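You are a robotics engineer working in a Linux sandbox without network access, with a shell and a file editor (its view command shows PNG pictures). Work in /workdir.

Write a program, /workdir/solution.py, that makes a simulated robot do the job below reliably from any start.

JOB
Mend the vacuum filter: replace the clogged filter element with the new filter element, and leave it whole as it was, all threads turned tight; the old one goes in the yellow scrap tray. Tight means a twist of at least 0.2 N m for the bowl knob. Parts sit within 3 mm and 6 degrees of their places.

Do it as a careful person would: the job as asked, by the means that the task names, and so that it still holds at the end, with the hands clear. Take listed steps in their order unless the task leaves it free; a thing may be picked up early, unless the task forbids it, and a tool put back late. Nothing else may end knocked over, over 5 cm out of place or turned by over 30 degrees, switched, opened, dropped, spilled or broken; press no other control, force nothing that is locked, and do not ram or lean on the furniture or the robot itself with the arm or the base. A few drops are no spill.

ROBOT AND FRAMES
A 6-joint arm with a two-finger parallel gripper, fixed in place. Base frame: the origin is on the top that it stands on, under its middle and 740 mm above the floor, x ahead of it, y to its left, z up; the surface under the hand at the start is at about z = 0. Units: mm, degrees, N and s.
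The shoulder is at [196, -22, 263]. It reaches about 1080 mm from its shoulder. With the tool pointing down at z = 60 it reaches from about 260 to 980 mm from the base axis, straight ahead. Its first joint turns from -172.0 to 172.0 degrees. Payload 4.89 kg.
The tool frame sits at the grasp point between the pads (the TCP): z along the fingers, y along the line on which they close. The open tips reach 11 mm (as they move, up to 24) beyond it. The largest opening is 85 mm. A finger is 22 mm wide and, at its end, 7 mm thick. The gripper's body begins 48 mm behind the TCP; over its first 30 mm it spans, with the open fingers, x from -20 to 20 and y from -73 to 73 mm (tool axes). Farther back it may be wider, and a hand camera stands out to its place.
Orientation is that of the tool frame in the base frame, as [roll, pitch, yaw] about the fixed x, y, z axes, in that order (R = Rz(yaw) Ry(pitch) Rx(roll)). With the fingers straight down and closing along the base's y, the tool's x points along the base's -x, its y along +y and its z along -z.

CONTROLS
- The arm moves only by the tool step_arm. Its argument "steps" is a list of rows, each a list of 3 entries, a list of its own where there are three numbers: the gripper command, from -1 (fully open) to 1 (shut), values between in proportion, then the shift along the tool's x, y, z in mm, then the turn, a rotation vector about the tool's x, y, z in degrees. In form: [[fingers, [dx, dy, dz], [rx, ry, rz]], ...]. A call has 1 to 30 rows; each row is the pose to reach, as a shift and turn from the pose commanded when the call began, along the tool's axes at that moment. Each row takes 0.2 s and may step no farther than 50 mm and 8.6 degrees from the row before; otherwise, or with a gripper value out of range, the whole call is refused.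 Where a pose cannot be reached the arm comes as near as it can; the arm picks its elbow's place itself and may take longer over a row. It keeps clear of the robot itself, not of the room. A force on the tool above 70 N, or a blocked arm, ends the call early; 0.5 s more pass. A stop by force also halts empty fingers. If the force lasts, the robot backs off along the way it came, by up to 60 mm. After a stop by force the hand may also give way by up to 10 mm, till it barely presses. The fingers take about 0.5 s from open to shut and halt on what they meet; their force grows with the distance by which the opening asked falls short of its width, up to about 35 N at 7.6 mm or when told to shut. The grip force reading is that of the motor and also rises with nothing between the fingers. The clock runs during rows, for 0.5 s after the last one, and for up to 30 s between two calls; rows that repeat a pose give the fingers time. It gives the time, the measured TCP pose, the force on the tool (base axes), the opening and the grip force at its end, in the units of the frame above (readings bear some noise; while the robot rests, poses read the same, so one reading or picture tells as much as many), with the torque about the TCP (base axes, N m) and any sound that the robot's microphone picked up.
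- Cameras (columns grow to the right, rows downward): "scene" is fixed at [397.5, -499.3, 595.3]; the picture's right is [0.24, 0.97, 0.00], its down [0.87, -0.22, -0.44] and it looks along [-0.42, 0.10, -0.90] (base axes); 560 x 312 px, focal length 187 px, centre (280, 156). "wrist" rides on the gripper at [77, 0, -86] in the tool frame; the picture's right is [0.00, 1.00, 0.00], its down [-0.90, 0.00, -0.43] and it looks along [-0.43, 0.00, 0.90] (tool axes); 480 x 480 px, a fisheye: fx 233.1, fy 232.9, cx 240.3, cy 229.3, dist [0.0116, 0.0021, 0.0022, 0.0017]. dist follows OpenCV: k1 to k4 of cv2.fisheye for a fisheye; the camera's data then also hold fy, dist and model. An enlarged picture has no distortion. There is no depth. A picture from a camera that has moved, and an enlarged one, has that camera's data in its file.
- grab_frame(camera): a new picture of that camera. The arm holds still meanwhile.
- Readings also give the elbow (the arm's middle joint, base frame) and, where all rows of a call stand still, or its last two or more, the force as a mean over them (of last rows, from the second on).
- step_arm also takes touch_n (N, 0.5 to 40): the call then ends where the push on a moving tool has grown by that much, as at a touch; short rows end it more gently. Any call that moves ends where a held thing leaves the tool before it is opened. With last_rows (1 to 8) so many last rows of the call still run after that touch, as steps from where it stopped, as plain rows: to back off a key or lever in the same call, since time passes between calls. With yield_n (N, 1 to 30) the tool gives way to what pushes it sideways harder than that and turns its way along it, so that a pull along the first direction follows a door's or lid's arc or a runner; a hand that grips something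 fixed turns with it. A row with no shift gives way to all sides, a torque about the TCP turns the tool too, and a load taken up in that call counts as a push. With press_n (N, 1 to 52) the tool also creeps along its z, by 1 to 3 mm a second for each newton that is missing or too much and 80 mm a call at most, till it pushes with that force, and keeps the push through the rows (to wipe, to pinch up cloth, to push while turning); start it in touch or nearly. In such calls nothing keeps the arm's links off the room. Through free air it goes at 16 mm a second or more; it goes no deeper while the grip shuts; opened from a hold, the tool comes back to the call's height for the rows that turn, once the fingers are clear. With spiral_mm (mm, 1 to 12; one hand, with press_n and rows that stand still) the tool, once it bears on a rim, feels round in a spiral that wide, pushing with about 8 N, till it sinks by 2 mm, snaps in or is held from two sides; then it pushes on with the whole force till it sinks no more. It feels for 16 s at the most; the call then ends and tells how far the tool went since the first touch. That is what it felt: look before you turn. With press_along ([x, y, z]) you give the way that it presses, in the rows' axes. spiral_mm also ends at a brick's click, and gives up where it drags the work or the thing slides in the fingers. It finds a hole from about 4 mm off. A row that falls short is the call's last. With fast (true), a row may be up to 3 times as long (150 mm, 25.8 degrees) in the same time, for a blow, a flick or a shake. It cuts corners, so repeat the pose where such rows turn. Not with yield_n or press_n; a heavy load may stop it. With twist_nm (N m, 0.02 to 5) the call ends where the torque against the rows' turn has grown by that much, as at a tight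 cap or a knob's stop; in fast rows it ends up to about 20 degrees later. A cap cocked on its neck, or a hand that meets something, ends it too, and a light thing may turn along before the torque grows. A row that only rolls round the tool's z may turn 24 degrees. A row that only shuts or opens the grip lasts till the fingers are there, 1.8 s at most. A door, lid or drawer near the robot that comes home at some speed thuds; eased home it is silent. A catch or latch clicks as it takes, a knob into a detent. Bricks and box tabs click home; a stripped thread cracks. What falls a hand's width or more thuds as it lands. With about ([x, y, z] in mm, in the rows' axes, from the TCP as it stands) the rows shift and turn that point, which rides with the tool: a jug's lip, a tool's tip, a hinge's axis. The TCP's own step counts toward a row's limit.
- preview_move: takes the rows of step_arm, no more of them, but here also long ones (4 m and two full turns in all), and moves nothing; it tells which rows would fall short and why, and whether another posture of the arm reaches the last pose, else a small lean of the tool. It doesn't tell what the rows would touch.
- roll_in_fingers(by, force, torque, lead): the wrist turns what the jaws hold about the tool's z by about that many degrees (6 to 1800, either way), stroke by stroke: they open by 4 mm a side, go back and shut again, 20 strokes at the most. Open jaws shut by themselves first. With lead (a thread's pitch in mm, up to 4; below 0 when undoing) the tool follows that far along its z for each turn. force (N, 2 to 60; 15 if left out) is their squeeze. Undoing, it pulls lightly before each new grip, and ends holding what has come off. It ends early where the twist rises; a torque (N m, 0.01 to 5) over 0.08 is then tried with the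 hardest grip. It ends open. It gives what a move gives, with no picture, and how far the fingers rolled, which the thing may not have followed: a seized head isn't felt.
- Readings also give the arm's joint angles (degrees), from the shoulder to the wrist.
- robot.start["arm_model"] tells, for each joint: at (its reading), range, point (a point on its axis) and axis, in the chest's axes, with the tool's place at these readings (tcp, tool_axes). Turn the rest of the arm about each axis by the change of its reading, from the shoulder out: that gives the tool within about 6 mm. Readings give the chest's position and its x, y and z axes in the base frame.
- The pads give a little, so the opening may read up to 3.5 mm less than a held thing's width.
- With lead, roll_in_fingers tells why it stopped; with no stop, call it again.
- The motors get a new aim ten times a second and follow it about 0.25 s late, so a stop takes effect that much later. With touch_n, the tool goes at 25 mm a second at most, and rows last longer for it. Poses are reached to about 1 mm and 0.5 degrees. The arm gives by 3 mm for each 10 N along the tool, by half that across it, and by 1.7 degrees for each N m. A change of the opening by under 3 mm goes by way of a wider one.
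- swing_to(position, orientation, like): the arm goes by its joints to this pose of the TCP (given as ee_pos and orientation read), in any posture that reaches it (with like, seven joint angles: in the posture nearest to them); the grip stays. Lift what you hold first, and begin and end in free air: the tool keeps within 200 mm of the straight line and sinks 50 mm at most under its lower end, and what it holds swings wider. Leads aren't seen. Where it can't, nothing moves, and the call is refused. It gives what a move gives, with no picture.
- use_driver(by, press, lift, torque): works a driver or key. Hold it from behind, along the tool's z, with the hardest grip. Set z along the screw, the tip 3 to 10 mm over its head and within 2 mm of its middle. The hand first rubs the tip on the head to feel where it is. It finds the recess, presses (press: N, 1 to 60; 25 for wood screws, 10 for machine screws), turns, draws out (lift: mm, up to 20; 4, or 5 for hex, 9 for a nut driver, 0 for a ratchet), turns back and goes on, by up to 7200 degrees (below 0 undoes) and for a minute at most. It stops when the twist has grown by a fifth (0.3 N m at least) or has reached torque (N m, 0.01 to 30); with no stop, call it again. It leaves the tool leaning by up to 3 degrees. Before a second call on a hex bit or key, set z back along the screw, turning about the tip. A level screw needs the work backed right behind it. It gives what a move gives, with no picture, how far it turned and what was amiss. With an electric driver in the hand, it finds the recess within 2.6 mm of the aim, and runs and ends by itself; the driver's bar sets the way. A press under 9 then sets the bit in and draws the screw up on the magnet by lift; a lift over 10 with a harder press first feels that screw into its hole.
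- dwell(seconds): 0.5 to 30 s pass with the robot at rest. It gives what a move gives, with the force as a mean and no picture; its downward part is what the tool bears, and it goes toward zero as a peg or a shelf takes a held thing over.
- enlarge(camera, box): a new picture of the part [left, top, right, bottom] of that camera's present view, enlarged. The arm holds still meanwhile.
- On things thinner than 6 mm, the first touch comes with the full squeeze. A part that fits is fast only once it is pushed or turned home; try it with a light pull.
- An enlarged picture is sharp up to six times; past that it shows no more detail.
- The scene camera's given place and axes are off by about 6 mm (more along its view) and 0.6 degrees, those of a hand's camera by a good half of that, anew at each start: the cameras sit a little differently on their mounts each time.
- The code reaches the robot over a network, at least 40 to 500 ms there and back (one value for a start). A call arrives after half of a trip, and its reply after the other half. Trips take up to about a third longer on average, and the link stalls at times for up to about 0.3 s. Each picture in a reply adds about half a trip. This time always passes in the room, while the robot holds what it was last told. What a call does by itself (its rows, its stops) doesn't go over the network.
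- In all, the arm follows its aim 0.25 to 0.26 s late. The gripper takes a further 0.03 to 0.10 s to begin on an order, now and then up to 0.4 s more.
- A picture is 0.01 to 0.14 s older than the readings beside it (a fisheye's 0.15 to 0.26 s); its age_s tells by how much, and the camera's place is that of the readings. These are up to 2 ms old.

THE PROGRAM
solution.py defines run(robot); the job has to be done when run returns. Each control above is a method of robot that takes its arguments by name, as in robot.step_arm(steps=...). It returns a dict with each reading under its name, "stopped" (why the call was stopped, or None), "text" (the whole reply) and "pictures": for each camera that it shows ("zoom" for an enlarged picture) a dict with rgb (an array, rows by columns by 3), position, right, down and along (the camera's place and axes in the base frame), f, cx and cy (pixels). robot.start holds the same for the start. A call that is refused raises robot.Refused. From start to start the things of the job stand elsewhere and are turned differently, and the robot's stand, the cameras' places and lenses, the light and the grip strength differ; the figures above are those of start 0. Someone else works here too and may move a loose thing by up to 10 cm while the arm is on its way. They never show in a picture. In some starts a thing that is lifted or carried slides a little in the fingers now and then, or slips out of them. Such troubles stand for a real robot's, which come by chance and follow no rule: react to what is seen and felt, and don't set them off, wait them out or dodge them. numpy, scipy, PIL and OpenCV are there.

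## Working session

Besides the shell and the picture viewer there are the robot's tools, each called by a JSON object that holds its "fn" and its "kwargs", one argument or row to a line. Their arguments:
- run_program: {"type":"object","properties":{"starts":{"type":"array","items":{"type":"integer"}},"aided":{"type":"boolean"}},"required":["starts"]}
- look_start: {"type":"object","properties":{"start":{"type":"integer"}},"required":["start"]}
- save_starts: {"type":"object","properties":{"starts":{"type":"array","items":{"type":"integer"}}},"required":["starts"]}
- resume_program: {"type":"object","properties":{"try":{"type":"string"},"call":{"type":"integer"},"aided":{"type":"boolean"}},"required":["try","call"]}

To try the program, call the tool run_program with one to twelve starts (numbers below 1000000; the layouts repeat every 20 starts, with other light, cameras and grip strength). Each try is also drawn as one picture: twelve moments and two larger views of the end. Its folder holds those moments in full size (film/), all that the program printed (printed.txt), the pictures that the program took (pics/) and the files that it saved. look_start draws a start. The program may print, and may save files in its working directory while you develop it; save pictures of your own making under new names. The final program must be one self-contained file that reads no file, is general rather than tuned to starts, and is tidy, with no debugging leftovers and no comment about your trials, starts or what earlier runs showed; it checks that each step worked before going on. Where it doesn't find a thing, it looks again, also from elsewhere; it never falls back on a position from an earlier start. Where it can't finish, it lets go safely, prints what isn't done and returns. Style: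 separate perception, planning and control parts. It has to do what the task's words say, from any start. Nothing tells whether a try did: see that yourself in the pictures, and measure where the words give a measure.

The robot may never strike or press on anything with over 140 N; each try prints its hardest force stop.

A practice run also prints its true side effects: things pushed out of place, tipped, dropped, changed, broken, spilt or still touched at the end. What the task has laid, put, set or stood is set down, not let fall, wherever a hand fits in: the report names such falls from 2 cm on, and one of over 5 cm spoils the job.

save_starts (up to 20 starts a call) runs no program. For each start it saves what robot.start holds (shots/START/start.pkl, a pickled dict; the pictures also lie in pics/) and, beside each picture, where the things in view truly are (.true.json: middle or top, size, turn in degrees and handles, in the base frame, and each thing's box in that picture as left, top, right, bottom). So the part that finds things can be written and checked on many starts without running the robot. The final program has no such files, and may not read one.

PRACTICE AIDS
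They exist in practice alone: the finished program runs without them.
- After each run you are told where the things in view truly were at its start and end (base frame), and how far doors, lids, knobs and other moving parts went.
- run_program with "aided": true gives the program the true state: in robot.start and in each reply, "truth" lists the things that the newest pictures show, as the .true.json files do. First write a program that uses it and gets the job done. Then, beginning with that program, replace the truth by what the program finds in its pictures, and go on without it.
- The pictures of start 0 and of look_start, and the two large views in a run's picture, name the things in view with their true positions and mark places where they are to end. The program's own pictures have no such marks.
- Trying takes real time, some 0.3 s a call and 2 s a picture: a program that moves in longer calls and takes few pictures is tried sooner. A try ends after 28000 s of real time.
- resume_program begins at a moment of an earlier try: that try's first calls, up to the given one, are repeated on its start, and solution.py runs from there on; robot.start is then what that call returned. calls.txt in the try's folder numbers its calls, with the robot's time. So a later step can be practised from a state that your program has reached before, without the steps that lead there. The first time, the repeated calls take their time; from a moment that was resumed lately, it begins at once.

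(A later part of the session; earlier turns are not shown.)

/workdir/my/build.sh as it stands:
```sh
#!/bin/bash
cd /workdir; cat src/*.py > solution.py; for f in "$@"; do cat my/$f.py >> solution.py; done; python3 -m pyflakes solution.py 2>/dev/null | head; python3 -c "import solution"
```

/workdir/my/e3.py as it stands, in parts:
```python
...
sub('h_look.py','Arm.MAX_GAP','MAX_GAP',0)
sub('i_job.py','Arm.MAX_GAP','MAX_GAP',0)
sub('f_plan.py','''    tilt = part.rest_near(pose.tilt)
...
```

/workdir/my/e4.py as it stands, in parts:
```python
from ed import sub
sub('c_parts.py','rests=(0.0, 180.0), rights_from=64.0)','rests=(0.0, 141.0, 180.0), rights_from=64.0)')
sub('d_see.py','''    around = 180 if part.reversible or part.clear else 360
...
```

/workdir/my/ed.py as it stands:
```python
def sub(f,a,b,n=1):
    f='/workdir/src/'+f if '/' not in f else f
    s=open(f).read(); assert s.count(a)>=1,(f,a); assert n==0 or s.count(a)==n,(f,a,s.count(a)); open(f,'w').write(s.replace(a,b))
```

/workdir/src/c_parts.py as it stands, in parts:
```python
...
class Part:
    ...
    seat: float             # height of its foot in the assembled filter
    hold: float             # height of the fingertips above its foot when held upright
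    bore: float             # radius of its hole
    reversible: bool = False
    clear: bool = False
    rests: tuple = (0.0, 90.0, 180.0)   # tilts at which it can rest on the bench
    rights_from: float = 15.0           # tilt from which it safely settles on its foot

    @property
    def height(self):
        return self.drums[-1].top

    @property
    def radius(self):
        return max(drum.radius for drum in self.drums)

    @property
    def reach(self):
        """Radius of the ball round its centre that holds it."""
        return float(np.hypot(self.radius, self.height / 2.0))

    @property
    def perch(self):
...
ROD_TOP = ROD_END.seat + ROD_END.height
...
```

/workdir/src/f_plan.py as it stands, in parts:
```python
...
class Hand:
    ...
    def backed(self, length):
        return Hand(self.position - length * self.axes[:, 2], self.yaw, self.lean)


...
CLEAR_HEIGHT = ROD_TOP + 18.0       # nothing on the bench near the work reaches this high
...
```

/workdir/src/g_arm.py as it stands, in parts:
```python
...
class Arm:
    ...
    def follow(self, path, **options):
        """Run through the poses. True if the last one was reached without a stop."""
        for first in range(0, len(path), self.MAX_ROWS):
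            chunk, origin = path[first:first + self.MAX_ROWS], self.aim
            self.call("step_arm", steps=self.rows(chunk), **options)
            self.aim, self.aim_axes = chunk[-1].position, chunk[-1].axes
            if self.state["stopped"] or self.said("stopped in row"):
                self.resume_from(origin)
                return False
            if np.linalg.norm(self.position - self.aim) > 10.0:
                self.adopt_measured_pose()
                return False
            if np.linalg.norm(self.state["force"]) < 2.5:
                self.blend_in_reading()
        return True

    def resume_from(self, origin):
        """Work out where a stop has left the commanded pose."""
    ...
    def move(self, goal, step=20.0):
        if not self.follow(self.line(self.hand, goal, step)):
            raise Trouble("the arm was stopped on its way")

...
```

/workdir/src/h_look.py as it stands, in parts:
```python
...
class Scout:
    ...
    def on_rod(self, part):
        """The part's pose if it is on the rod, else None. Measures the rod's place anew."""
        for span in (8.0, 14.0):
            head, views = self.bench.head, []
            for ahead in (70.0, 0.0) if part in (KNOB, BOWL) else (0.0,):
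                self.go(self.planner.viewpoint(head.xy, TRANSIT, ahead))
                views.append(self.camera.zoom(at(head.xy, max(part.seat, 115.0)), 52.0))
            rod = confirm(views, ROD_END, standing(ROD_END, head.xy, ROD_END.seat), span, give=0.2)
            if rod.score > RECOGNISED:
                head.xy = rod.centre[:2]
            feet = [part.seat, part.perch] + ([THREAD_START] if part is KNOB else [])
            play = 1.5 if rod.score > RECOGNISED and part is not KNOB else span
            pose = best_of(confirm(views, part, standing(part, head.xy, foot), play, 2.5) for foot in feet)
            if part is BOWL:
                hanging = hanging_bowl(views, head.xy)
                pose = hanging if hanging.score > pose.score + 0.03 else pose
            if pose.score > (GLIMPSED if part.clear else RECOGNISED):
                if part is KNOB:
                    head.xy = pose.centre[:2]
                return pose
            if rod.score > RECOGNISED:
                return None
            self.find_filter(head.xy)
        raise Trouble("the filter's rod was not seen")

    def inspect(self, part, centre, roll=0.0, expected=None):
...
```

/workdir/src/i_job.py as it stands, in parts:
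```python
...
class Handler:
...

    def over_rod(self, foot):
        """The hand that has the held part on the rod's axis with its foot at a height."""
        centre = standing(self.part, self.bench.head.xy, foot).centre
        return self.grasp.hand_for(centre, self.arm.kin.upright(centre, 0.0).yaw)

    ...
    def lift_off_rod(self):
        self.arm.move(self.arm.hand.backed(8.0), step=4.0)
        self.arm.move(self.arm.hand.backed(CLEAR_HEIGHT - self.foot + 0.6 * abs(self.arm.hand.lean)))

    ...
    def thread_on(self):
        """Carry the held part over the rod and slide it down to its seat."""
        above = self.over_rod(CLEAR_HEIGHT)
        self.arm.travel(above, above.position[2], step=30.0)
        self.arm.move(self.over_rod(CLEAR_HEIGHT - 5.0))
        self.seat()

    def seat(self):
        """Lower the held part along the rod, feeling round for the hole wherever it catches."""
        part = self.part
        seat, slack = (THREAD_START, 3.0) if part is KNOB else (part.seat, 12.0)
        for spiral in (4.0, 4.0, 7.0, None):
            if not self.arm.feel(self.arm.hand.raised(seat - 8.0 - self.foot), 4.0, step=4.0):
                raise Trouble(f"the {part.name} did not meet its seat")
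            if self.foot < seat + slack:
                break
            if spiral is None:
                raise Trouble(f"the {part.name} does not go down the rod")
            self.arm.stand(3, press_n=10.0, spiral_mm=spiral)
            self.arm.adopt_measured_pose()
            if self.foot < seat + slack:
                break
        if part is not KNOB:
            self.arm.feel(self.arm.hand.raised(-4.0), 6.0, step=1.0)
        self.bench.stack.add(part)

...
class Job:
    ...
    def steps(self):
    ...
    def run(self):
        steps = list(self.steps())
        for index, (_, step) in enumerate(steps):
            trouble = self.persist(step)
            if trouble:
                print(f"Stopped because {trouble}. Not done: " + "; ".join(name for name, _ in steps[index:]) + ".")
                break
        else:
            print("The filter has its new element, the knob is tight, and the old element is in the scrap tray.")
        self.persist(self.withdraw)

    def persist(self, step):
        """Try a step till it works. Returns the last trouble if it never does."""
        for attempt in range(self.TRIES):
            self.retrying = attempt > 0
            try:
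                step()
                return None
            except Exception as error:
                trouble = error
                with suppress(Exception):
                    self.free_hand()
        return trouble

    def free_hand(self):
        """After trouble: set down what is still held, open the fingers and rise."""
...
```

```bash
cd /workdir && cp -r src bak/src_028 && cd my && python3 - <<'EOF'
from ed import sub
sub('c_parts.py','''    @property
    def perch(self):''','''    @property
    def overlap(self):
        """How far it can slide in the fingers, when held upright, before it drops out."""
        return self.height - self.hold

    @property
    def perch(self):''')
sub('i_job.py','''    def over_rod(self, foot):''','''    @property
    def clear_foot(self):
        """Height of that foot at which the part passes over the rod, even if it has slid in the fingers."""
        return max(CLEAR_HEIGHT, ROD_TOP + self.part.overlap + 3.0)

    def over_rod(self, foot):''')
sub('i_job.py','backed(CLEAR_HEIGHT - self.foot + 0.6','backed(self.clear_foot - self.foot + 0.6')
sub('i_job.py','above = self.over_rod(CLEAR_HEIGHT)','above = self.over_rod(self.clear_foot)')
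sub('i_job.py','self.arm.move(self.over_rod(CLEAR_HEIGHT - 5.0))','self.arm.move(self.over_rod(self.clear_foot - 5.0))')
sub('i_job.py','(part.seat, 12.0)','(part.seat, max(12.0, part.overlap - 4.0))')
sub('i_job.py','''        for attempt in range(self.TRIES):
            self.retrying = attempt > 0
            try:
                step()
                return None
            except Exception as error:
                trouble = error
''','''        for attempt in range(self.TRIES):
            self.retrying = attempt > 0
            try:
                step()
                return None
            except Exception as error:
                trouble = error
                print(f"Could not {name} at try {attempt + 1}: {trouble}.")
''')
sub('i_job.py','def persist(self, step):','def persist(self, name, step):')
sub('i_job.py','''        for index, (_, step) in enumerate(steps):
            trouble = self.persist(step)
            if trouble:
                print(f"Stopped because {trouble}. Not done: " + "; ".join(name for name, _ in steps[index:]) + ".")
                break''','''        for index, (name, step) in enumerate(steps):
            if not self.persist(name, step):
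                print("Not done: " + "; ".join(name for name, _ in steps[index:]) + ".")
                break''')
sub('i_job.py','self.persist(self.withdraw)','self.persist("withdraw the hand", self.withdraw)')
sub('i_job.py','''"""Try a step till it works. Returns the last trouble if it never does."""''','''"""Try a step till it works. False if it never does."""''')
sub('i_job.py','''                return None
            except Exception as error:
                trouble = error
''','''                return True
            except Exception as trouble:
''')
sub('i_job.py','''                    self.free_hand()
        return trouble''','''                    self.free_hand()
        return False''')
EOF
cd .. && diff -r bak/src_028 src; my/build.sh dev; cat src/h_look.py
```

```text
diff -r bak/src_028/c_parts.py src/c_parts.py
68a69,73
>     def overlap(self):
>         """How far it can slide in the fingers, when held upright, before it drops out."""
>         return self.height - self.hold
> 
>     @property
diff -r bak/src_028/i_job.py src/i_job.py
21a22,26
>     @property
>     def clear_foot(self):
>         """Height of that foot at which the part passes over the rod, even if it has slid in the fingers."""
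>         return max(CLEAR_HEIGHT, ROD_TOP + self.part.overlap + 3.0)
> 
93c98
<         self.arm.move(self.arm.hand.backed(CLEAR_HEIGHT - self.foot + 0.6 * abs(self.arm.hand.lean)))
---
>         self.arm.move(self.arm.hand.backed(self.clear_foot - self.foot + 0.6 * abs(self.arm.hand.lean)))
123c128
<         above = self.over_rod(CLEAR_HEIGHT)
---
>         above = self.over_rod(self.clear_foot)
125c130
<         self.arm.move(self.over_rod(CLEAR_HEIGHT - 5.0))
---
>         self.arm.move(self.over_rod(self.clear_foot - 5.0))
131c136
<         seat, slack = (THREAD_START, 3.0) if part is KNOB else (part.seat, 12.0)
---
>         seat, slack = (THREAD_START, 3.0) if part is KNOB else (part.seat, max(12.0, part.overlap - 4.0))
186,189c191,193
<         for index, (_, step) in enumerate(steps):
<             trouble = self.persist(step)
<             if trouble:
<                 print(f"Stopped because {trouble}. Not done: " + "; ".join(name for name, _ in steps[index:]) + ".")
---
>         for index, (name, step) in enumerate(steps):
>             if not self.persist(name, step):
>                 print("Not done: " + "; ".join(name for name, _ in steps[index:]) + ".")
193c197
<         self.persist(self.withdraw)
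---
>         self.persist("withdraw the hand", self.withdraw)
195,196c199,200
<     def persist(self, step):
<         """Try a step till it works. Returns the last trouble if it never does."""
---
>     def persist(self, name, step):
>         """Try a step till it works. False if it never does."""
201,203c205,207
<                 return None
<             except Exception as error:
<                 trouble = error
---
>                 return True
>             except Exception as trouble:
>                 print(f"Could not {name} at try {attempt + 1}: {trouble}.")
206c210
<         return trouble
---
>         return False


# ======================================================================================
# Control: looking
# ======================================================================================

class HandCamera:
    """Takes pictures with the wrist camera, and knows where it sits on the hand."""

    def __init__(self, robot, arm):
        self.robot, self.arm = robot, arm
        self.sample = robot.start["pictures"]["wrist"]
        self.offset = arm.axes.T @ (self.sample["position"] - arm.position)
        self.facing = arm.axes.T @ camera_axes(self.sample)
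        self.mat = USUAL_MAT

    @property
    def place(self):
        return self.arm.position + self.arm.axes @ self.offset, self.arm.axes @ self.facing

    def correct(self, mount):
        self.offset = self.offset + self.facing @ mount[:3]
        self.facing = self.facing @ turn(mount[3:])

    def wide(self):
        picture = self.robot.grab_frame(camera="wrist")["pictures"]["wrist"]
        self.mat = mat_colour(picture["rgb"], self.mat)
        return View(picture, *self.place, self.mat)

    def zoom(self, point, radius):
        lens = Lens(self.sample, *self.place)
        half = int(np.clip(radius * lens.scale(point), 40, 150))
        u, v = np.clip(lens.project(point), half, lens.size - half).astype(int).tolist()
        reply = self.robot.enlarge(camera="wrist", box=[u - half, v - half, u + half, v + half])
        return View(reply["pictures"]["zoom"], *self.place, self.mat)


class Scout:
    """Takes the camera to where things can be seen, and keeps the bench's record up to date."""

    SEARCH_HEIGHT = 390.0
    INSPECTION_HEIGHT = 220.0
    SEARCH_STOPS = ((0, 0), (0, 110), (0, -110), (24, 0), (-24, 0), (55, 0), (-55, 0), (95, 0), (-95, 0), (140, 0))

    def __init__(self, robot, arm, planner, bench):
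        self.robot, self.arm, self.planner, self.bench, self.kin = robot, arm, planner, bench, arm.kin
        self.camera = HandCamera(robot, arm)
        self.doubted = None

    def go(self, hand):
        if not self.arm.held_width:
            self.arm.set_gap(MAX_GAP)
        if abs(self.arm.hand.lean) > 5.0:
            self.arm.rise()
        self.arm.travel(hand, min(hand.position[2], self.SEARCH_HEIGHT))

    def look_around(self, xy, stops=None):
        """Wide views, first from over xy and then from ever farther to its sides."""
        swivel, reach = self.kin.polar(xy)
        visited = []
        for aside, roll in self.SEARCH_STOPS[:stops]:
            place = self.kin.cartesian(swivel + aside, min(reach, 450.0) if aside else reach)
            hand = self.planner.viewpoint(place, self.SEARCH_HEIGHT, 40.0, roll, margin=140.0 if aside else 90.0)
            if aside and any(distance(hand.position, other) < 80.0 for other in visited):
                continue
            visited.append(hand.position)
            self.go(hand)
            view = self.camera.wide()
            self.bench.map_top(view)
            yield view, roll

    def first_glance(self):
        """A place near the work: the filter or the tray in a start picture, or under the hand."""
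        pictures = self.robot.start["pictures"].values()
        views = [View(picture, picture["position"], camera_axes(picture), mat_colour(picture["rgb"], USUAL_MAT))
                 for picture in pictures]
        found = [find_head(view) for view in views] + [find_tray(view, 60.0) for view in views]
        return next((thing.xy for thing in found if thing),
                    self.kin.cartesian(self.kin.polar(self.arm.position)[0], 450.0))

    def find_filter(self, near):
        for view, _ in self.look_around(near):
            head = find_head(view)
            if head:
                self.bench.head, self.bench.overview = head, view
                return
        raise Trouble("the filter was not found")

    def find_tray(self, near):
        for view, _ in self.look_around(near):
            if self.update_tray(view):
                return
        raise Trouble("the scrap tray was not found")

    def update_tray(self, view):
        tray = find_tray(view)
        self.bench.tray = tray or self.bench.tray
        return tray is not None

    def take_overview(self):
        self.bench.overview, _ = next(self.look_around(self.bench.head.xy))

    def calibrate(self):
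        """Find the hand camera's true mount and the filter's axis from sightings of the knob."""
        head, sightings = self.bench.head, []
        for z, ahead, roll in ((260.0, 0.0, 0.0), (200.0, 70.0, 0.0), (TRANSIT, 0.0, 120.0),
                               (TRANSIT, 0.0, 0.0), (TRANSIT, 0.0, -120.0)):
            self.go(self.planner.viewpoint(head.xy, z, ahead, roll))
            view = self.camera.zoom(at(head.xy, ROD_TOP), 40.0)
            knob = confirm([view], KNOB, standing(KNOB, head.xy, KNOB.seat), 16.0, give=5.0)
            knob = refine([view], KNOB, Pose(knob.centre, UP), (3.0, 3.0, 5.0), 0.2, reach=1.5)
            if knob.score > GLIMPSED:
                sightings.append((view, knob.centre))
        if len(sightings) < 4:
            raise Trouble("the knob was not seen on the filter")
        mount, head.xy, worst = solve_mount(sightings, KNOB.seat + KNOB.height / 2.0)
        if worst > 12.0:
            raise Trouble("the sightings of the knob disagree")
        self.camera.correct(mount)

    def on_rod(self, part):
        """The part's pose if it is on the rod, else None. Measures the rod's place anew."""
        for span in (8.0, 14.0):
            head, views = self.bench.head, []
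            for ahead in (70.0, 0.0) if part in (KNOB, BOWL) else (0.0,):
                self.go(self.planner.viewpoint(head.xy, TRANSIT, ahead))
                views.append(self.camera.zoom(at(head.xy, max(part.seat, 115.0)), 52.0))
            rod = confirm(views, ROD_END, standing(ROD_END, head.xy, ROD_END.seat), span, give=0.2)
            if rod.score > RECOGNISED:
                head.xy = rod.centre[:2]
            feet = [part.seat, part.perch] + ([THREAD_START] if part is KNOB else [])
            play = 1.5 if rod.score > RECOGNISED and part is not KNOB else span
            pose = best_of(confirm(views, part, standing(part, head.xy, foot), play, 2.5) for foot in feet)
            if part is BOWL:
                hanging = hanging_bowl(views, head.xy)
                pose = hanging if hanging.score > pose.score + 0.03 else pose
            if pose.score > (GLIMPSED if part.clear else RECOGNISED):
                if part is KNOB:
                    head.xy = pose.centre[:2]
                return pose
            if rod.score > RECOGNISED:
                return None
            self.find_filter(head.xy)
        raise Trouble("the filter's rod was not seen")

    def inspect(self, part, centre, roll=0.0, expected=None):
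        """The pose near a place that best suits two close views; its score tells if the part is there."""
        views = []
        for ahead in (-60.0, 90.0):
            self.go(self.planner.viewpoint(centre, self.INSPECTION_HEIGHT, ahead, roll, margin=70.0))
            views.append(self.camera.zoom(centre, part.reach + 25.0))
        pose = confirm(views, part, expected, 12.0, give=0.3) if expected else None
        if pose is None or pose.score < CERTAIN or not part.reversible:
            found = recognise_resting(views, part, centre, self.bench.floors(centre))
            pose = found if pose is None or found.score > pose.score + 0.05 else pose
        twin = {OLD_ELEMENT: NEW_ELEMENT, NEW_ELEMENT: OLD_ELEMENT}.get(part)
        if twin and settle(views, twin, pose, 0.3).score > pose.score:
            pose.score = 0.0
        return pose

    def locate(self, part, near):
        """Pose of a loose part: where it was left, or else wherever it has got to."""
        pose = self.bench.loose.pop(part, None)
        if pose:
            near = pose.centre
            pose = self.inspect(part, near, expected=pose)
        if pose is None or pose.score < CERTAIN:
            pose = self.search(part, near)
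        self.bench.loose[part] = pose
        return pose

    def search(self, part, near):
        """Look for a part from more and more places; a weak match counts only after many."""
        tried, found = [], []
        for stop, (view, roll) in enumerate(self.look_around(near, stops=7)):
            places = [(merit * self.plausibility(xy, near, tried), xy) for merit, xy in candidates(view, part)]
            places = [xy for _, xy in sorted(places, key=lambda place: -place[0])[:6]]
            if stop == 0 and part in (KNOB, RING):
                places.insert(1, self.bench.head.xy)      # these are small enough to lie on top of the stack
            glimpses = []
            for xy in places:
                glimpses.append(self.glimpse(part, xy))
                tried.append(xy)
                if glimpses[-1].score > CERTAIN and not self.is_taken(glimpses[-1].centre):
                    break
            for glimpse in ranked(glimpses)[:3]:
                if glimpse.score > GLIMPSED:
                    found.append(self.inspect(part, glimpse.centre, roll))
                    if found[-1].score > CERTAIN:
                        return found[-1]
            if found and best_of(found).score > max(CERTAIN - 0.04 * stop, RECOGNISED + 0.02):
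                return best_of(found)
        raise Trouble(f"the {part.name} was not found")

    def glimpse(self, part, xy):
        """The pose near xy that best suits one enlarged picture from where the camera is."""
        floors = self.bench.floors(xy)
        close = self.camera.zoom(at(xy, floors[0] + part.height / 2.0), part.reach + 35.0)
        floors = floors if np.ptp(floors) > 15.0 else floors[:1]
        return best_of(recognise([close], part, xy, floor, 24.0, give=4.0) for floor in floors)

    def is_taken(self, xy):
        return any(distance(xy, pose.centre) < 22.0 for pose in self.bench.loose.values())

    def plausibility(self, xy, near, tried):
        """How promising a place is: near to where the part was, and not explained otherwise."""
        if not self.kin.REACH_RANGE[0] < self.kin.polar(xy)[1] < self.kin.REACH_RANGE[1] + 100.0:
            return 0.0
        doubts = self.is_taken(xy) + sum(distance(xy, other) < 20.0 for other in tried)
        on_head = self.bench.head.covers(xy, PLATE_SIZE + 20.0)
        return np.exp(-distance(xy, near) / 600.0) * 0.4 ** doubts * (0.55 if on_head else 1.0)

    def recheck(self, part, pose):
        """A last look from close by; the part may have been moved since it was located."""
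        view = self.camera.zoom(pose.centre, part.reach + 15.0)
        seen = confirm([view], part, pose, 8.0, give=0.3)
        if seen.score > GLIMPSED and distance(seen.centre, pose.centre) < 4.0:
            return settle([*pose.views, view], part, Pose(at(seen.centre, pose.centre[2]), pose.axis), 0.3)
        doubted, self.doubted = self.doubted, pose.centre
        if doubted is not None and distance(doubted, pose.centre) < 3.0:
            return pose
        raise Trouble(f"the {part.name} is no longer where it was")
```

```bash
cd /workdir && my/build.sh && md5sum solution.py && cp solution.py bak/final_029.py && grep -n "open(\|pickle\|truth\|log(" solution.py | head; tail -5 solution.py
```

```text
9f19573de97c92083f272786aac9db85  solution.py
255:    logs = np.log(cv2.GaussianBlur(rgb.astype(np.float32), (0, 0), blur) + 6.0)
1028:        return (6.0 * np.log(min(room, 15.0) * min(clearances(blocks, body).min(), 45.0))
1256:    def open(self, gap):
1639:        self.arm.open(self.grasp.release_gap)
1737:            arm.open(handler.grasp.release_gap)
            raise Trouble(f"the {part.name} is not on its seat")


def run(robot):
    Job(robot).run()
```

{"fn": "run_program", "kwargs": {
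  "starts": [130,131,132,133,134,135,136,137,138,139]
}}

```text
start 130: the program ran to its end; ended at 748 s after 252 calls; force stops 0; side effects: none; picture: runs/029_start130/film.png
truly, at the start (base frame, mm): filter head middle [272.0, -526.0, 72.0], turned -79.0 degrees; new filter element middle [231.0, -284.0, 34.0], turned -28.0 degrees; baffle plate middle [272.0, -526.0, 104.0], turned -79.0 degrees; filter bowl middle [272.0, -526.0, 78.0], turned -79.0 degrees; sealing ring middle [272.0, -526.0, 122.0], turned -79.0 degrees; bowl knob middle [272.0, -526.0, 137.0], turned -79.0 degrees; clogged filter element middle [272.0, -526.0, 68.0], turned -79.0 degrees; yellow scrap tray top [235.0, -750.0, 4.0], turned -79.0 degrees; filter leaflet middle [483.0, -488.0, 133.0], turned -92.0 degrees
truly, at the end (base frame, mm): filter head middle [271.0, -525.0, 72.0], turned -79.0 degrees; new filter element middle [271.0, -524.0, 68.0], turned -21.0 degrees; baffle plate middle [271.0, -525.0, 104.0], turned -71.0 degrees; filter bowl middle [271.0, -525.0, 78.0], turned -79.0 degrees; sealing ring middle [272.0, -524.0, 122.0], turned -78.0 degrees; bowl knob middle [271.0, -525.0, 137.0], turned -100.0 degrees; clogged filter element middle [237.0, -751.0, 32.0], turned -86.0 degrees; yellow scrap tray top [235.0, -750.0, 4.0], turned -79.0 degrees; filter leaflet middle [483.0, -488.0, 133.0], turned -92.0 degrees; scrap tray middle [235.0, -750.0, 18.0], turned -79.0 degrees; filter parts tray middle [218.0, -236.0, 10.0], turned -107.0 degrees
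The filter has its new element, the knob is tight, and the old element is in the scrap tray.

start 131: the program ran to its end; ended at 805 s after 262 calls; force stops 0; side effects: none; picture: runs/029_start131/film.png
truly, at the start (base frame, mm): filter head middle [111.0, -525.0, 72.0], turned -29.0 degrees; new filter element middle [277.0, -444.0, 28.0], turned -23.0 degrees; baffle plate middle [111.0, -525.0, 104.0], turned -29.0 degrees; filter bowl middle [111.0, -525.0, 78.0], turned -29.0 degrees; bowl knob middle [111.0, -525.0, 137.0], turned -29.0 degrees; clogged filter element middle [111.0, -525.0, 68.0], turned -29.0 degrees; yellow scrap tray top [225.0, -709.0, 4.0], turned -106.0 degrees; scrap tray middle [225.0, -709.0, 18.0], turned -106.0 degrees
truly, at the end (base frame, mm): filter head middle [110.0, -524.0, 72.0], turned -29.0 degrees; new filter element middle [111.0, -525.0, 68.0], turned -107.0 degrees; baffle plate middle [111.0, -524.0, 104.0], turned -23.0 degrees; filter bowl middle [110.0, -524.0, 78.0], turned -28.0 degrees; sealing ring middle [110.0, -524.0, 122.0], turned -38.0 degrees; bowl knob middle [110.0, -524.0, 137.0], turned 168.0 degrees; clogged filter element middle [225.0, -710.0, 32.0], turned -20.0 degrees; yellow scrap tray top [225.0, -709.0, 4.0], turned -106.0 degrees; scrap tray middle [225.0, -709.0, 18.0], turned -106.0 degrees; filter parts tray middle [254.0, -257.0, 10.0], turned -81.0 degrees; filter leaflet middle [509.0, -479.0, 133.0], turned -89.0 degrees
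Could not fit and tighten the knob at try 1: the knob does not go down the rod.
The filter has its new element, the knob is tight, and the old element is in the scrap tray.

start 132: the program ran to its end; ended at 735 s after 250 calls; force stops 0; side effects: none; picture: runs/029_start132/film.png
truly, at the start (base frame, mm): filter head middle [111.0, -525.0, 72.0], turned -85.0 degrees; new filter element middle [218.0, -439.0, 28.0], turned -69.0 degrees; baffle plate middle [111.0, -525.0, 104.0], turned -85.0 degrees; filter bowl middle [111.0, -525.0, 78.0], turned -85.0 degrees; bowl knob middle [111.0, -525.0, 137.0], turned -85.0 degrees; clogged filter element middle [111.0, -525.0, 68.0], turned -85.0 degrees; yellow scrap tray top [148.0, -728.0, 4.0], turned -113.0 degrees; filter parts tray middle [166.0, -253.0, 10.0], turned -84.0 degrees; scrap tray middle [148.0, -728.0, 18.0], turned -113.0 degrees; filter leaflet middle [428.0, -537.0, 133.0], turned -95.0 degrees
truly, at the end (base frame, mm): filter head middle [111.0, -524.0, 72.0], turned -85.0 degrees; new filter element middle [111.0, -524.0, 68.0], turned -80.0 degrees; baffle plate middle [111.0, -523.0, 104.0], turned -90.0 degrees; filter bowl middle [112.0, -525.0, 78.0], turned -65.0 degrees; sealing ring middle [111.0, -524.0, 122.0], turned -79.0 degrees; bowl knob middle [111.0, -524.0, 137.0], turned -69.0 degrees; clogged filter element middle [148.0, -730.0, 32.0], turned -76.0 degrees; yellow scrap tray top [148.0, -728.0, 4.0], turned -113.0 degrees; scrap tray middle [148.0, -728.0, 18.0], turned -113.0 degrees; filter leaflet middle [428.0, -537.0, 133.0], turned -95.0 degrees; filter parts tray middle [166.0, -253.0, 10.0], turned -84.0 degrees
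Could not fit the new element at try 1: the new element is no longer where it was.
The filter has its new element, the knob is tight, and the old element is in the scrap tray.

start 133: the program ran to its end; ended at 701 s after 230 calls; force stops 0; side effects: none; picture: runs/029_start133/film.png
truly, at the start (base frame, mm): filter head middle [360.0, -372.0, 72.0], turned -45.0 degrees; new filter element middle [460.0, -295.0, 28.0], turned 121.0 degrees; baffle plate middle [360.0, -372.0, 104.0], turned -45.0 degrees; filter bowl middle [360.0, -372.0, 78.0], turned -45.0 degrees; sealing ring middle [360.0, -372.0, 122.0], turned -45.0 degrees; bowl knob middle [360.0, -372.0, 137.0], turned -45.0 degrees; clogged filter element middle [360.0, -372.0, 68.0], turned -45.0 degrees; yellow scrap tray top [616.0, -447.0, 4.0], turned -82.0 degrees
truly, at the end (base frame, mm): filter head middle [359.0, -372.0, 72.0], turned -45.0 degrees; new filter element middle [360.0, -372.0, 68.0], turned 99.0 degrees; baffle plate middle [360.0, -372.0, 104.0], turned -59.0 degrees; filter bowl middle [360.0, -371.0, 78.0], turned -37.0 degrees; sealing ring middle [359.0, -372.0, 122.0], turned -44.0 degrees; bowl knob middle [359.0, -372.0, 137.0], turned -81.0 degrees; clogged filter element middle [616.0, -447.0, 32.0], turned -46.0 degrees; yellow scrap tray top [616.0, -447.0, 4.0], turned -82.0 degrees; scrap tray middle [616.0, -447.0, 18.0], turned -82.0 degrees; filter parts tray middle [284.0, -70.0, 10.0], turned -49.0 degrees
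The filter has its new element, the knob is tight, and the old element is in the scrap tray.

start 134: the program ran to its end; ended at 799 s after 273 calls; force stops 0; side effects: none; picture: runs/029_start134/film.png
truly, at the start (base frame, mm): filter head middle [231.0, -496.0, 72.0], turned -85.0 degrees; new filter element middle [125.0, -286.0, 34.0], turned 135.0 degrees; baffle plate middle [231.0, -496.0, 104.0], turned -85.0 degrees; filter bowl middle [231.0, -496.0, 78.0], turned -85.0 degrees; sealing ring middle [231.0, -496.0, 122.0], turned -85.0 degrees; bowl knob middle [231.0, -496.0, 137.0], turned -85.0 degrees; clogged filter element middle [231.0, -496.0, 68.0], turned -85.0 degrees; yellow scrap tray top [205.0, -689.0, 4.0], turned -95.0 degrees; scrap tray middle [205.0, -689.0, 18.0], turned -95.0 degrees
truly, at the end (base frame, mm): filter head middle [230.0, -495.0, 72.0], turned -86.0 degrees; new filter element middle [230.0, -496.0, 68.0], turned 143.0 degrees; baffle plate middle [230.0, -495.0, 104.0], turned -65.0 degrees; filter bowl middle [230.0, -495.0, 78.0], turned -97.0 degrees; sealing ring middle [230.0, -495.0, 122.0], turned -94.0 degrees; bowl knob middle [230.0, -495.0, 137.0], turned -114.0 degrees; clogged filter element middle [207.0, -688.0, 32.0], turned -90.0 degrees; yellow scrap tray top [205.0, -689.0, 4.0], turned -95.0 degrees; scrap tray middle [205.0, -689.0, 18.0], turned -95.0 degrees; filter parts tray middle [203.0, -274.0, 10.0], turned -97.0 degrees; filter leaflet middle [511.0, -638.0, 133.0], turned -93.0 degrees
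Could not fit the bowl at try 1: the bowl is no longer where it was.
The filter has its new element, the knob is tight, and the old element is in the scrap tray.

start 135: the program ran to its end; ended at 848 s after 271 calls; force stops 0; side effects: none; picture: runs/029_start135/film.png
truly, at the start (base frame, mm): filter head middle [163.0, -521.0, 72.0], turned -122.0 degrees; new filter element middle [229.0, -244.0, 34.0], turned 32.0 degrees; baffle plate middle [163.0, -521.0, 104.0], turned -122.0 degrees; filter bowl middle [163.0, -521.0, 78.0], turned -122.0 degrees; bowl knob middle [163.0, -521.0, 137.0], turned -122.0 degrees; clogged filter element middle [163.0, -521.0, 68.0], turned -122.0 degrees; yellow scrap tray top [227.0, -721.0, 4.0], turned -78.0 degrees; filter parts tray middle [252.0, -227.0, 10.0], turned -75.0 degrees
truly, at the end (base frame, mm): filter head middle [163.0, -519.0, 72.0], turned -122.0 degrees; new filter element middle [162.0, -519.0, 68.0], turned 12.0 degrees; baffle plate middle [162.0, -519.0, 104.0], turned -114.0 degrees; filter bowl middle [162.0, -520.0, 78.0], turned -111.0 degrees; sealing ring middle [162.0, -519.0, 122.0], turned -117.0 degrees; bowl knob middle [163.0, -519.0, 137.0], turned -146.0 degrees; clogged filter element middle [228.0, -722.0, 32.0], turned -119.0 degrees; yellow scrap tray top [227.0, -721.0, 4.0], turned -78.0 degrees; scrap tray middle [227.0, -721.0, 18.0], turned -78.0 degrees; filter leaflet middle [517.0, -500.0, 133.0], turned -90.0 degrees; filter parts tray middle [252.0, -227.0, 10.0], turned -75.0 degrees
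Could not fit the bowl at try 1: the bowl is no longer where it was.
The filter has its new element, the knob is tight, and the old element is in the scrap tray.

start 136: the program ran to its end; ended at 772 s after 257 calls; force stops 0; side effects: none; picture: runs/029_start136/film.png
truly, at the start (base frame, mm): filter head middle [214.0, 594.0, 72.0], turned 30.0 degrees; new filter element middle [222.0, 349.0, 28.0], turned -46.0 degrees; baffle plate middle [214.0, 594.0, 104.0], turned 30.0 degrees; filter bowl middle [214.0, 594.0, 78.0], turned 30.0 degrees; sealing ring middle [214.0, 594.0, 122.0], turned 30.0 degrees; bowl knob middle [214.0, 594.0, 137.0], turned 30.0 degrees; clogged filter element middle [214.0, 594.0, 68.0], turned 30.0 degrees; yellow scrap tray top [338.0, 459.0, 4.0], turned -38.0 degrees; filter leaflet middle [26.0, 702.0, 133.0], turned 51.0 degrees; filter parts tray middle [31.0, 309.0, 10.0], turned 57.0 degrees
truly, at the end (base frame, mm): filter head middle [213.0, 593.0, 72.0], turned 29.0 degrees; new filter element middle [212.0, 592.0, 68.0], turned -29.0 degrees; baffle plate middle [213.0, 592.0, 104.0], turned 55.0 degrees; filter bowl middle [213.0, 593.0, 78.0], turned 36.0 degrees; sealing ring middle [213.0, 592.0, 122.0], turned 60.0 degrees; bowl knob middle [213.0, 593.0, 137.0], turned -24.0 degrees; clogged filter element middle [338.0, 461.0, 32.0], turned 12.0 degrees; yellow scrap tray top [338.0, 459.0, 4.0], turned -38.0 degrees; filter leaflet middle [26.0, 702.0, 133.0], turned 51.0 degrees; scrap tray middle [338.0, 459.0, 18.0], turned -38.0 degrees; filter parts tray middle [31.0, 309.0, 10.0], turned 57.0 degrees
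Could not take off the sealing ring at try 1: the part slipped out of the fingers.
Could not fit the baffle plate at try 1: the part slipped out of the fingers.
The filter has its new element, the knob is tight, and the old element is in the scrap tray.

start 137: the program ran to its end; ended at 786 s after 292 calls; force stops 0; side effects: none; picture: runs/029_start137/film.png
truly, at the start (base frame, mm): filter head middle [154.0, -503.0, 72.0], turned -122.0 degrees; new filter element middle [338.0, -511.0, 28.0], turned -52.0 degrees; baffle plate middle [154.0, -503.0, 104.0], turned -122.0 degrees; filter bowl middle [154.0, -503.0, 78.0], turned -122.0 degrees; sealing ring middle [154.0, -503.0, 122.0], turned -122.0 degrees; bowl knob middle [154.0, -503.0, 137.0], turned -122.0 degrees; clogged filter element middle [154.0, -503.0, 68.0], turned -122.0 degrees; yellow scrap tray top [184.0, -712.0, 4.0], turned -63.0 degrees
truly, at the end (base frame, mm): filter head middle [154.0, -502.0, 72.0], turned -122.0 degrees; new filter element middle [154.0, -502.0, 68.0], turned -111.0 degrees; baffle plate middle [154.0, -502.0, 104.0], turned -132.0 degrees; filter bowl middle [154.0, -501.0, 78.0], turned -111.0 degrees; sealing ring middle [154.0, -502.0, 122.0], turned -86.0 degrees; bowl knob middle [154.0, -502.0, 137.0], turned -148.0 degrees; clogged filter element middle [187.0, -723.0, 32.0], turned -118.0 degrees; yellow scrap tray top [184.0, -712.0, 4.0], turned -63.0 degrees; scrap tray middle [184.0, -712.0, 18.0], turned -63.0 degrees; filter parts tray middle [246.0, -252.0, 10.0], turned -101.0 degrees; filter leaflet middle [499.0, -531.0, 133.0], turned -89.0 degrees
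Could not fit the new element at try 1: the new element is no longer where it was.
Could not fit the baffle plate at try 1: the baffle plate is no longer where it was.
Could not fit the sealing ring at try 1: the sealing ring is no longer where it was.
Could not fit and tighten the knob at try 1: the knob is no longer where it was.
The filter has its new element, the knob is tight, and the old element is in the scrap tray.

start 138: the program ran to its end; ended at 716 s after 232 calls; force stops 0; side effects: none; picture: runs/029_start138/film.png
truly, at the start (base frame, mm): filter head middle [428.0, -149.0, 72.0], turned 163.0 degrees; new filter element middle [494.0, -312.0, 28.0], turned 30.0 degrees; baffle plate middle [428.0, -149.0, 104.0], turned 163.0 degrees; filter bowl middle [428.0, -149.0, 78.0], turned 163.0 degrees; sealing ring middle [428.0, -149.0, 122.0], turned 163.0 degrees; bowl knob middle [428.0, -149.0, 137.0], turned 163.0 degrees; clogged filter element middle [428.0, -149.0, 68.0], turned 163.0 degrees; yellow scrap tray top [195.0, -287.0, 4.0], turned -153.0 degrees
truly, at the end (base frame, mm): filter head middle [426.0, -147.0, 72.0], turned 163.0 degrees; new filter element middle [426.0, -147.0, 68.0], turned 33.0 degrees; baffle plate middle [426.0, -147.0, 104.0], turned 161.0 degrees; filter bowl middle [426.0, -147.0, 78.0], turned 155.0 degrees; sealing ring middle [426.0, -147.0, 122.0], turned 162.0 degrees; bowl knob middle [426.0, -147.0, 137.0], turned 118.0 degrees; clogged filter element middle [193.0, -288.0, 32.0], turned 115.0 degrees; yellow scrap tray top [195.0, -287.0, 4.0], turned -153.0 degrees; scrap tray middle [195.0, -287.0, 18.0], turned -153.0 degrees; filter parts tray middle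 [711.0, -249.0, 10.0], turned 148.0 degrees; filter leaflet middle [418.0, -548.0, 133.0], turned 175.0 degrees
The filter has its new element, the knob is tight, and the old element is in the scrap tray.

start 139: the program ran to its end; ended at 811 s after 242 calls; force stops 0; side effects: none; picture: runs/029_start139/film.png
truly, at the start (base frame, mm): filter head middle [149.0, -531.0, 72.0], turned -85.0 degrees; new filter element middle [199.0, -407.0, 28.0], turned -10.0 degrees; filter bowl middle [149.0, -531.0, 78.0], turned -85.0 degrees; clogged filter element middle [149.0, -531.0, 68.0], turned -85.0 degrees; yellow scrap tray top [146.0, -741.0, 4.0], turned -115.0 degrees
truly, at the end (base frame, mm): filter head middle [148.0, -530.0, 72.0], turned -86.0 degrees; new filter element middle [148.0, -530.0, 68.0], turned -26.0 degrees; baffle plate middle [148.0, -530.0, 104.0], turned -92.0 degrees; filter bowl middle [149.0, -530.0, 78.0], turned -89.0 degrees; sealing ring middle [148.0, -530.0, 122.0], turned -101.0 degrees; bowl knob middle [148.0, -530.0, 137.0], turned -113.0 degrees; clogged filter element middle [147.0, -742.0, 32.0], turned -80.0 degrees; yellow scrap tray top [146.0, -741.0, 4.0], turned -115.0 degrees; scrap tray middle [146.0, -741.0, 18.0], turned -115.0 degrees; filter leaflet middle [468.0, -474.0, 133.0], turned -90.0 degrees; filter parts tray middle [224.0, -254.0, 10.0], turned -90.0 degrees
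The filter has its new element, the knob is tight, and the old element is in the scrap tray.
```

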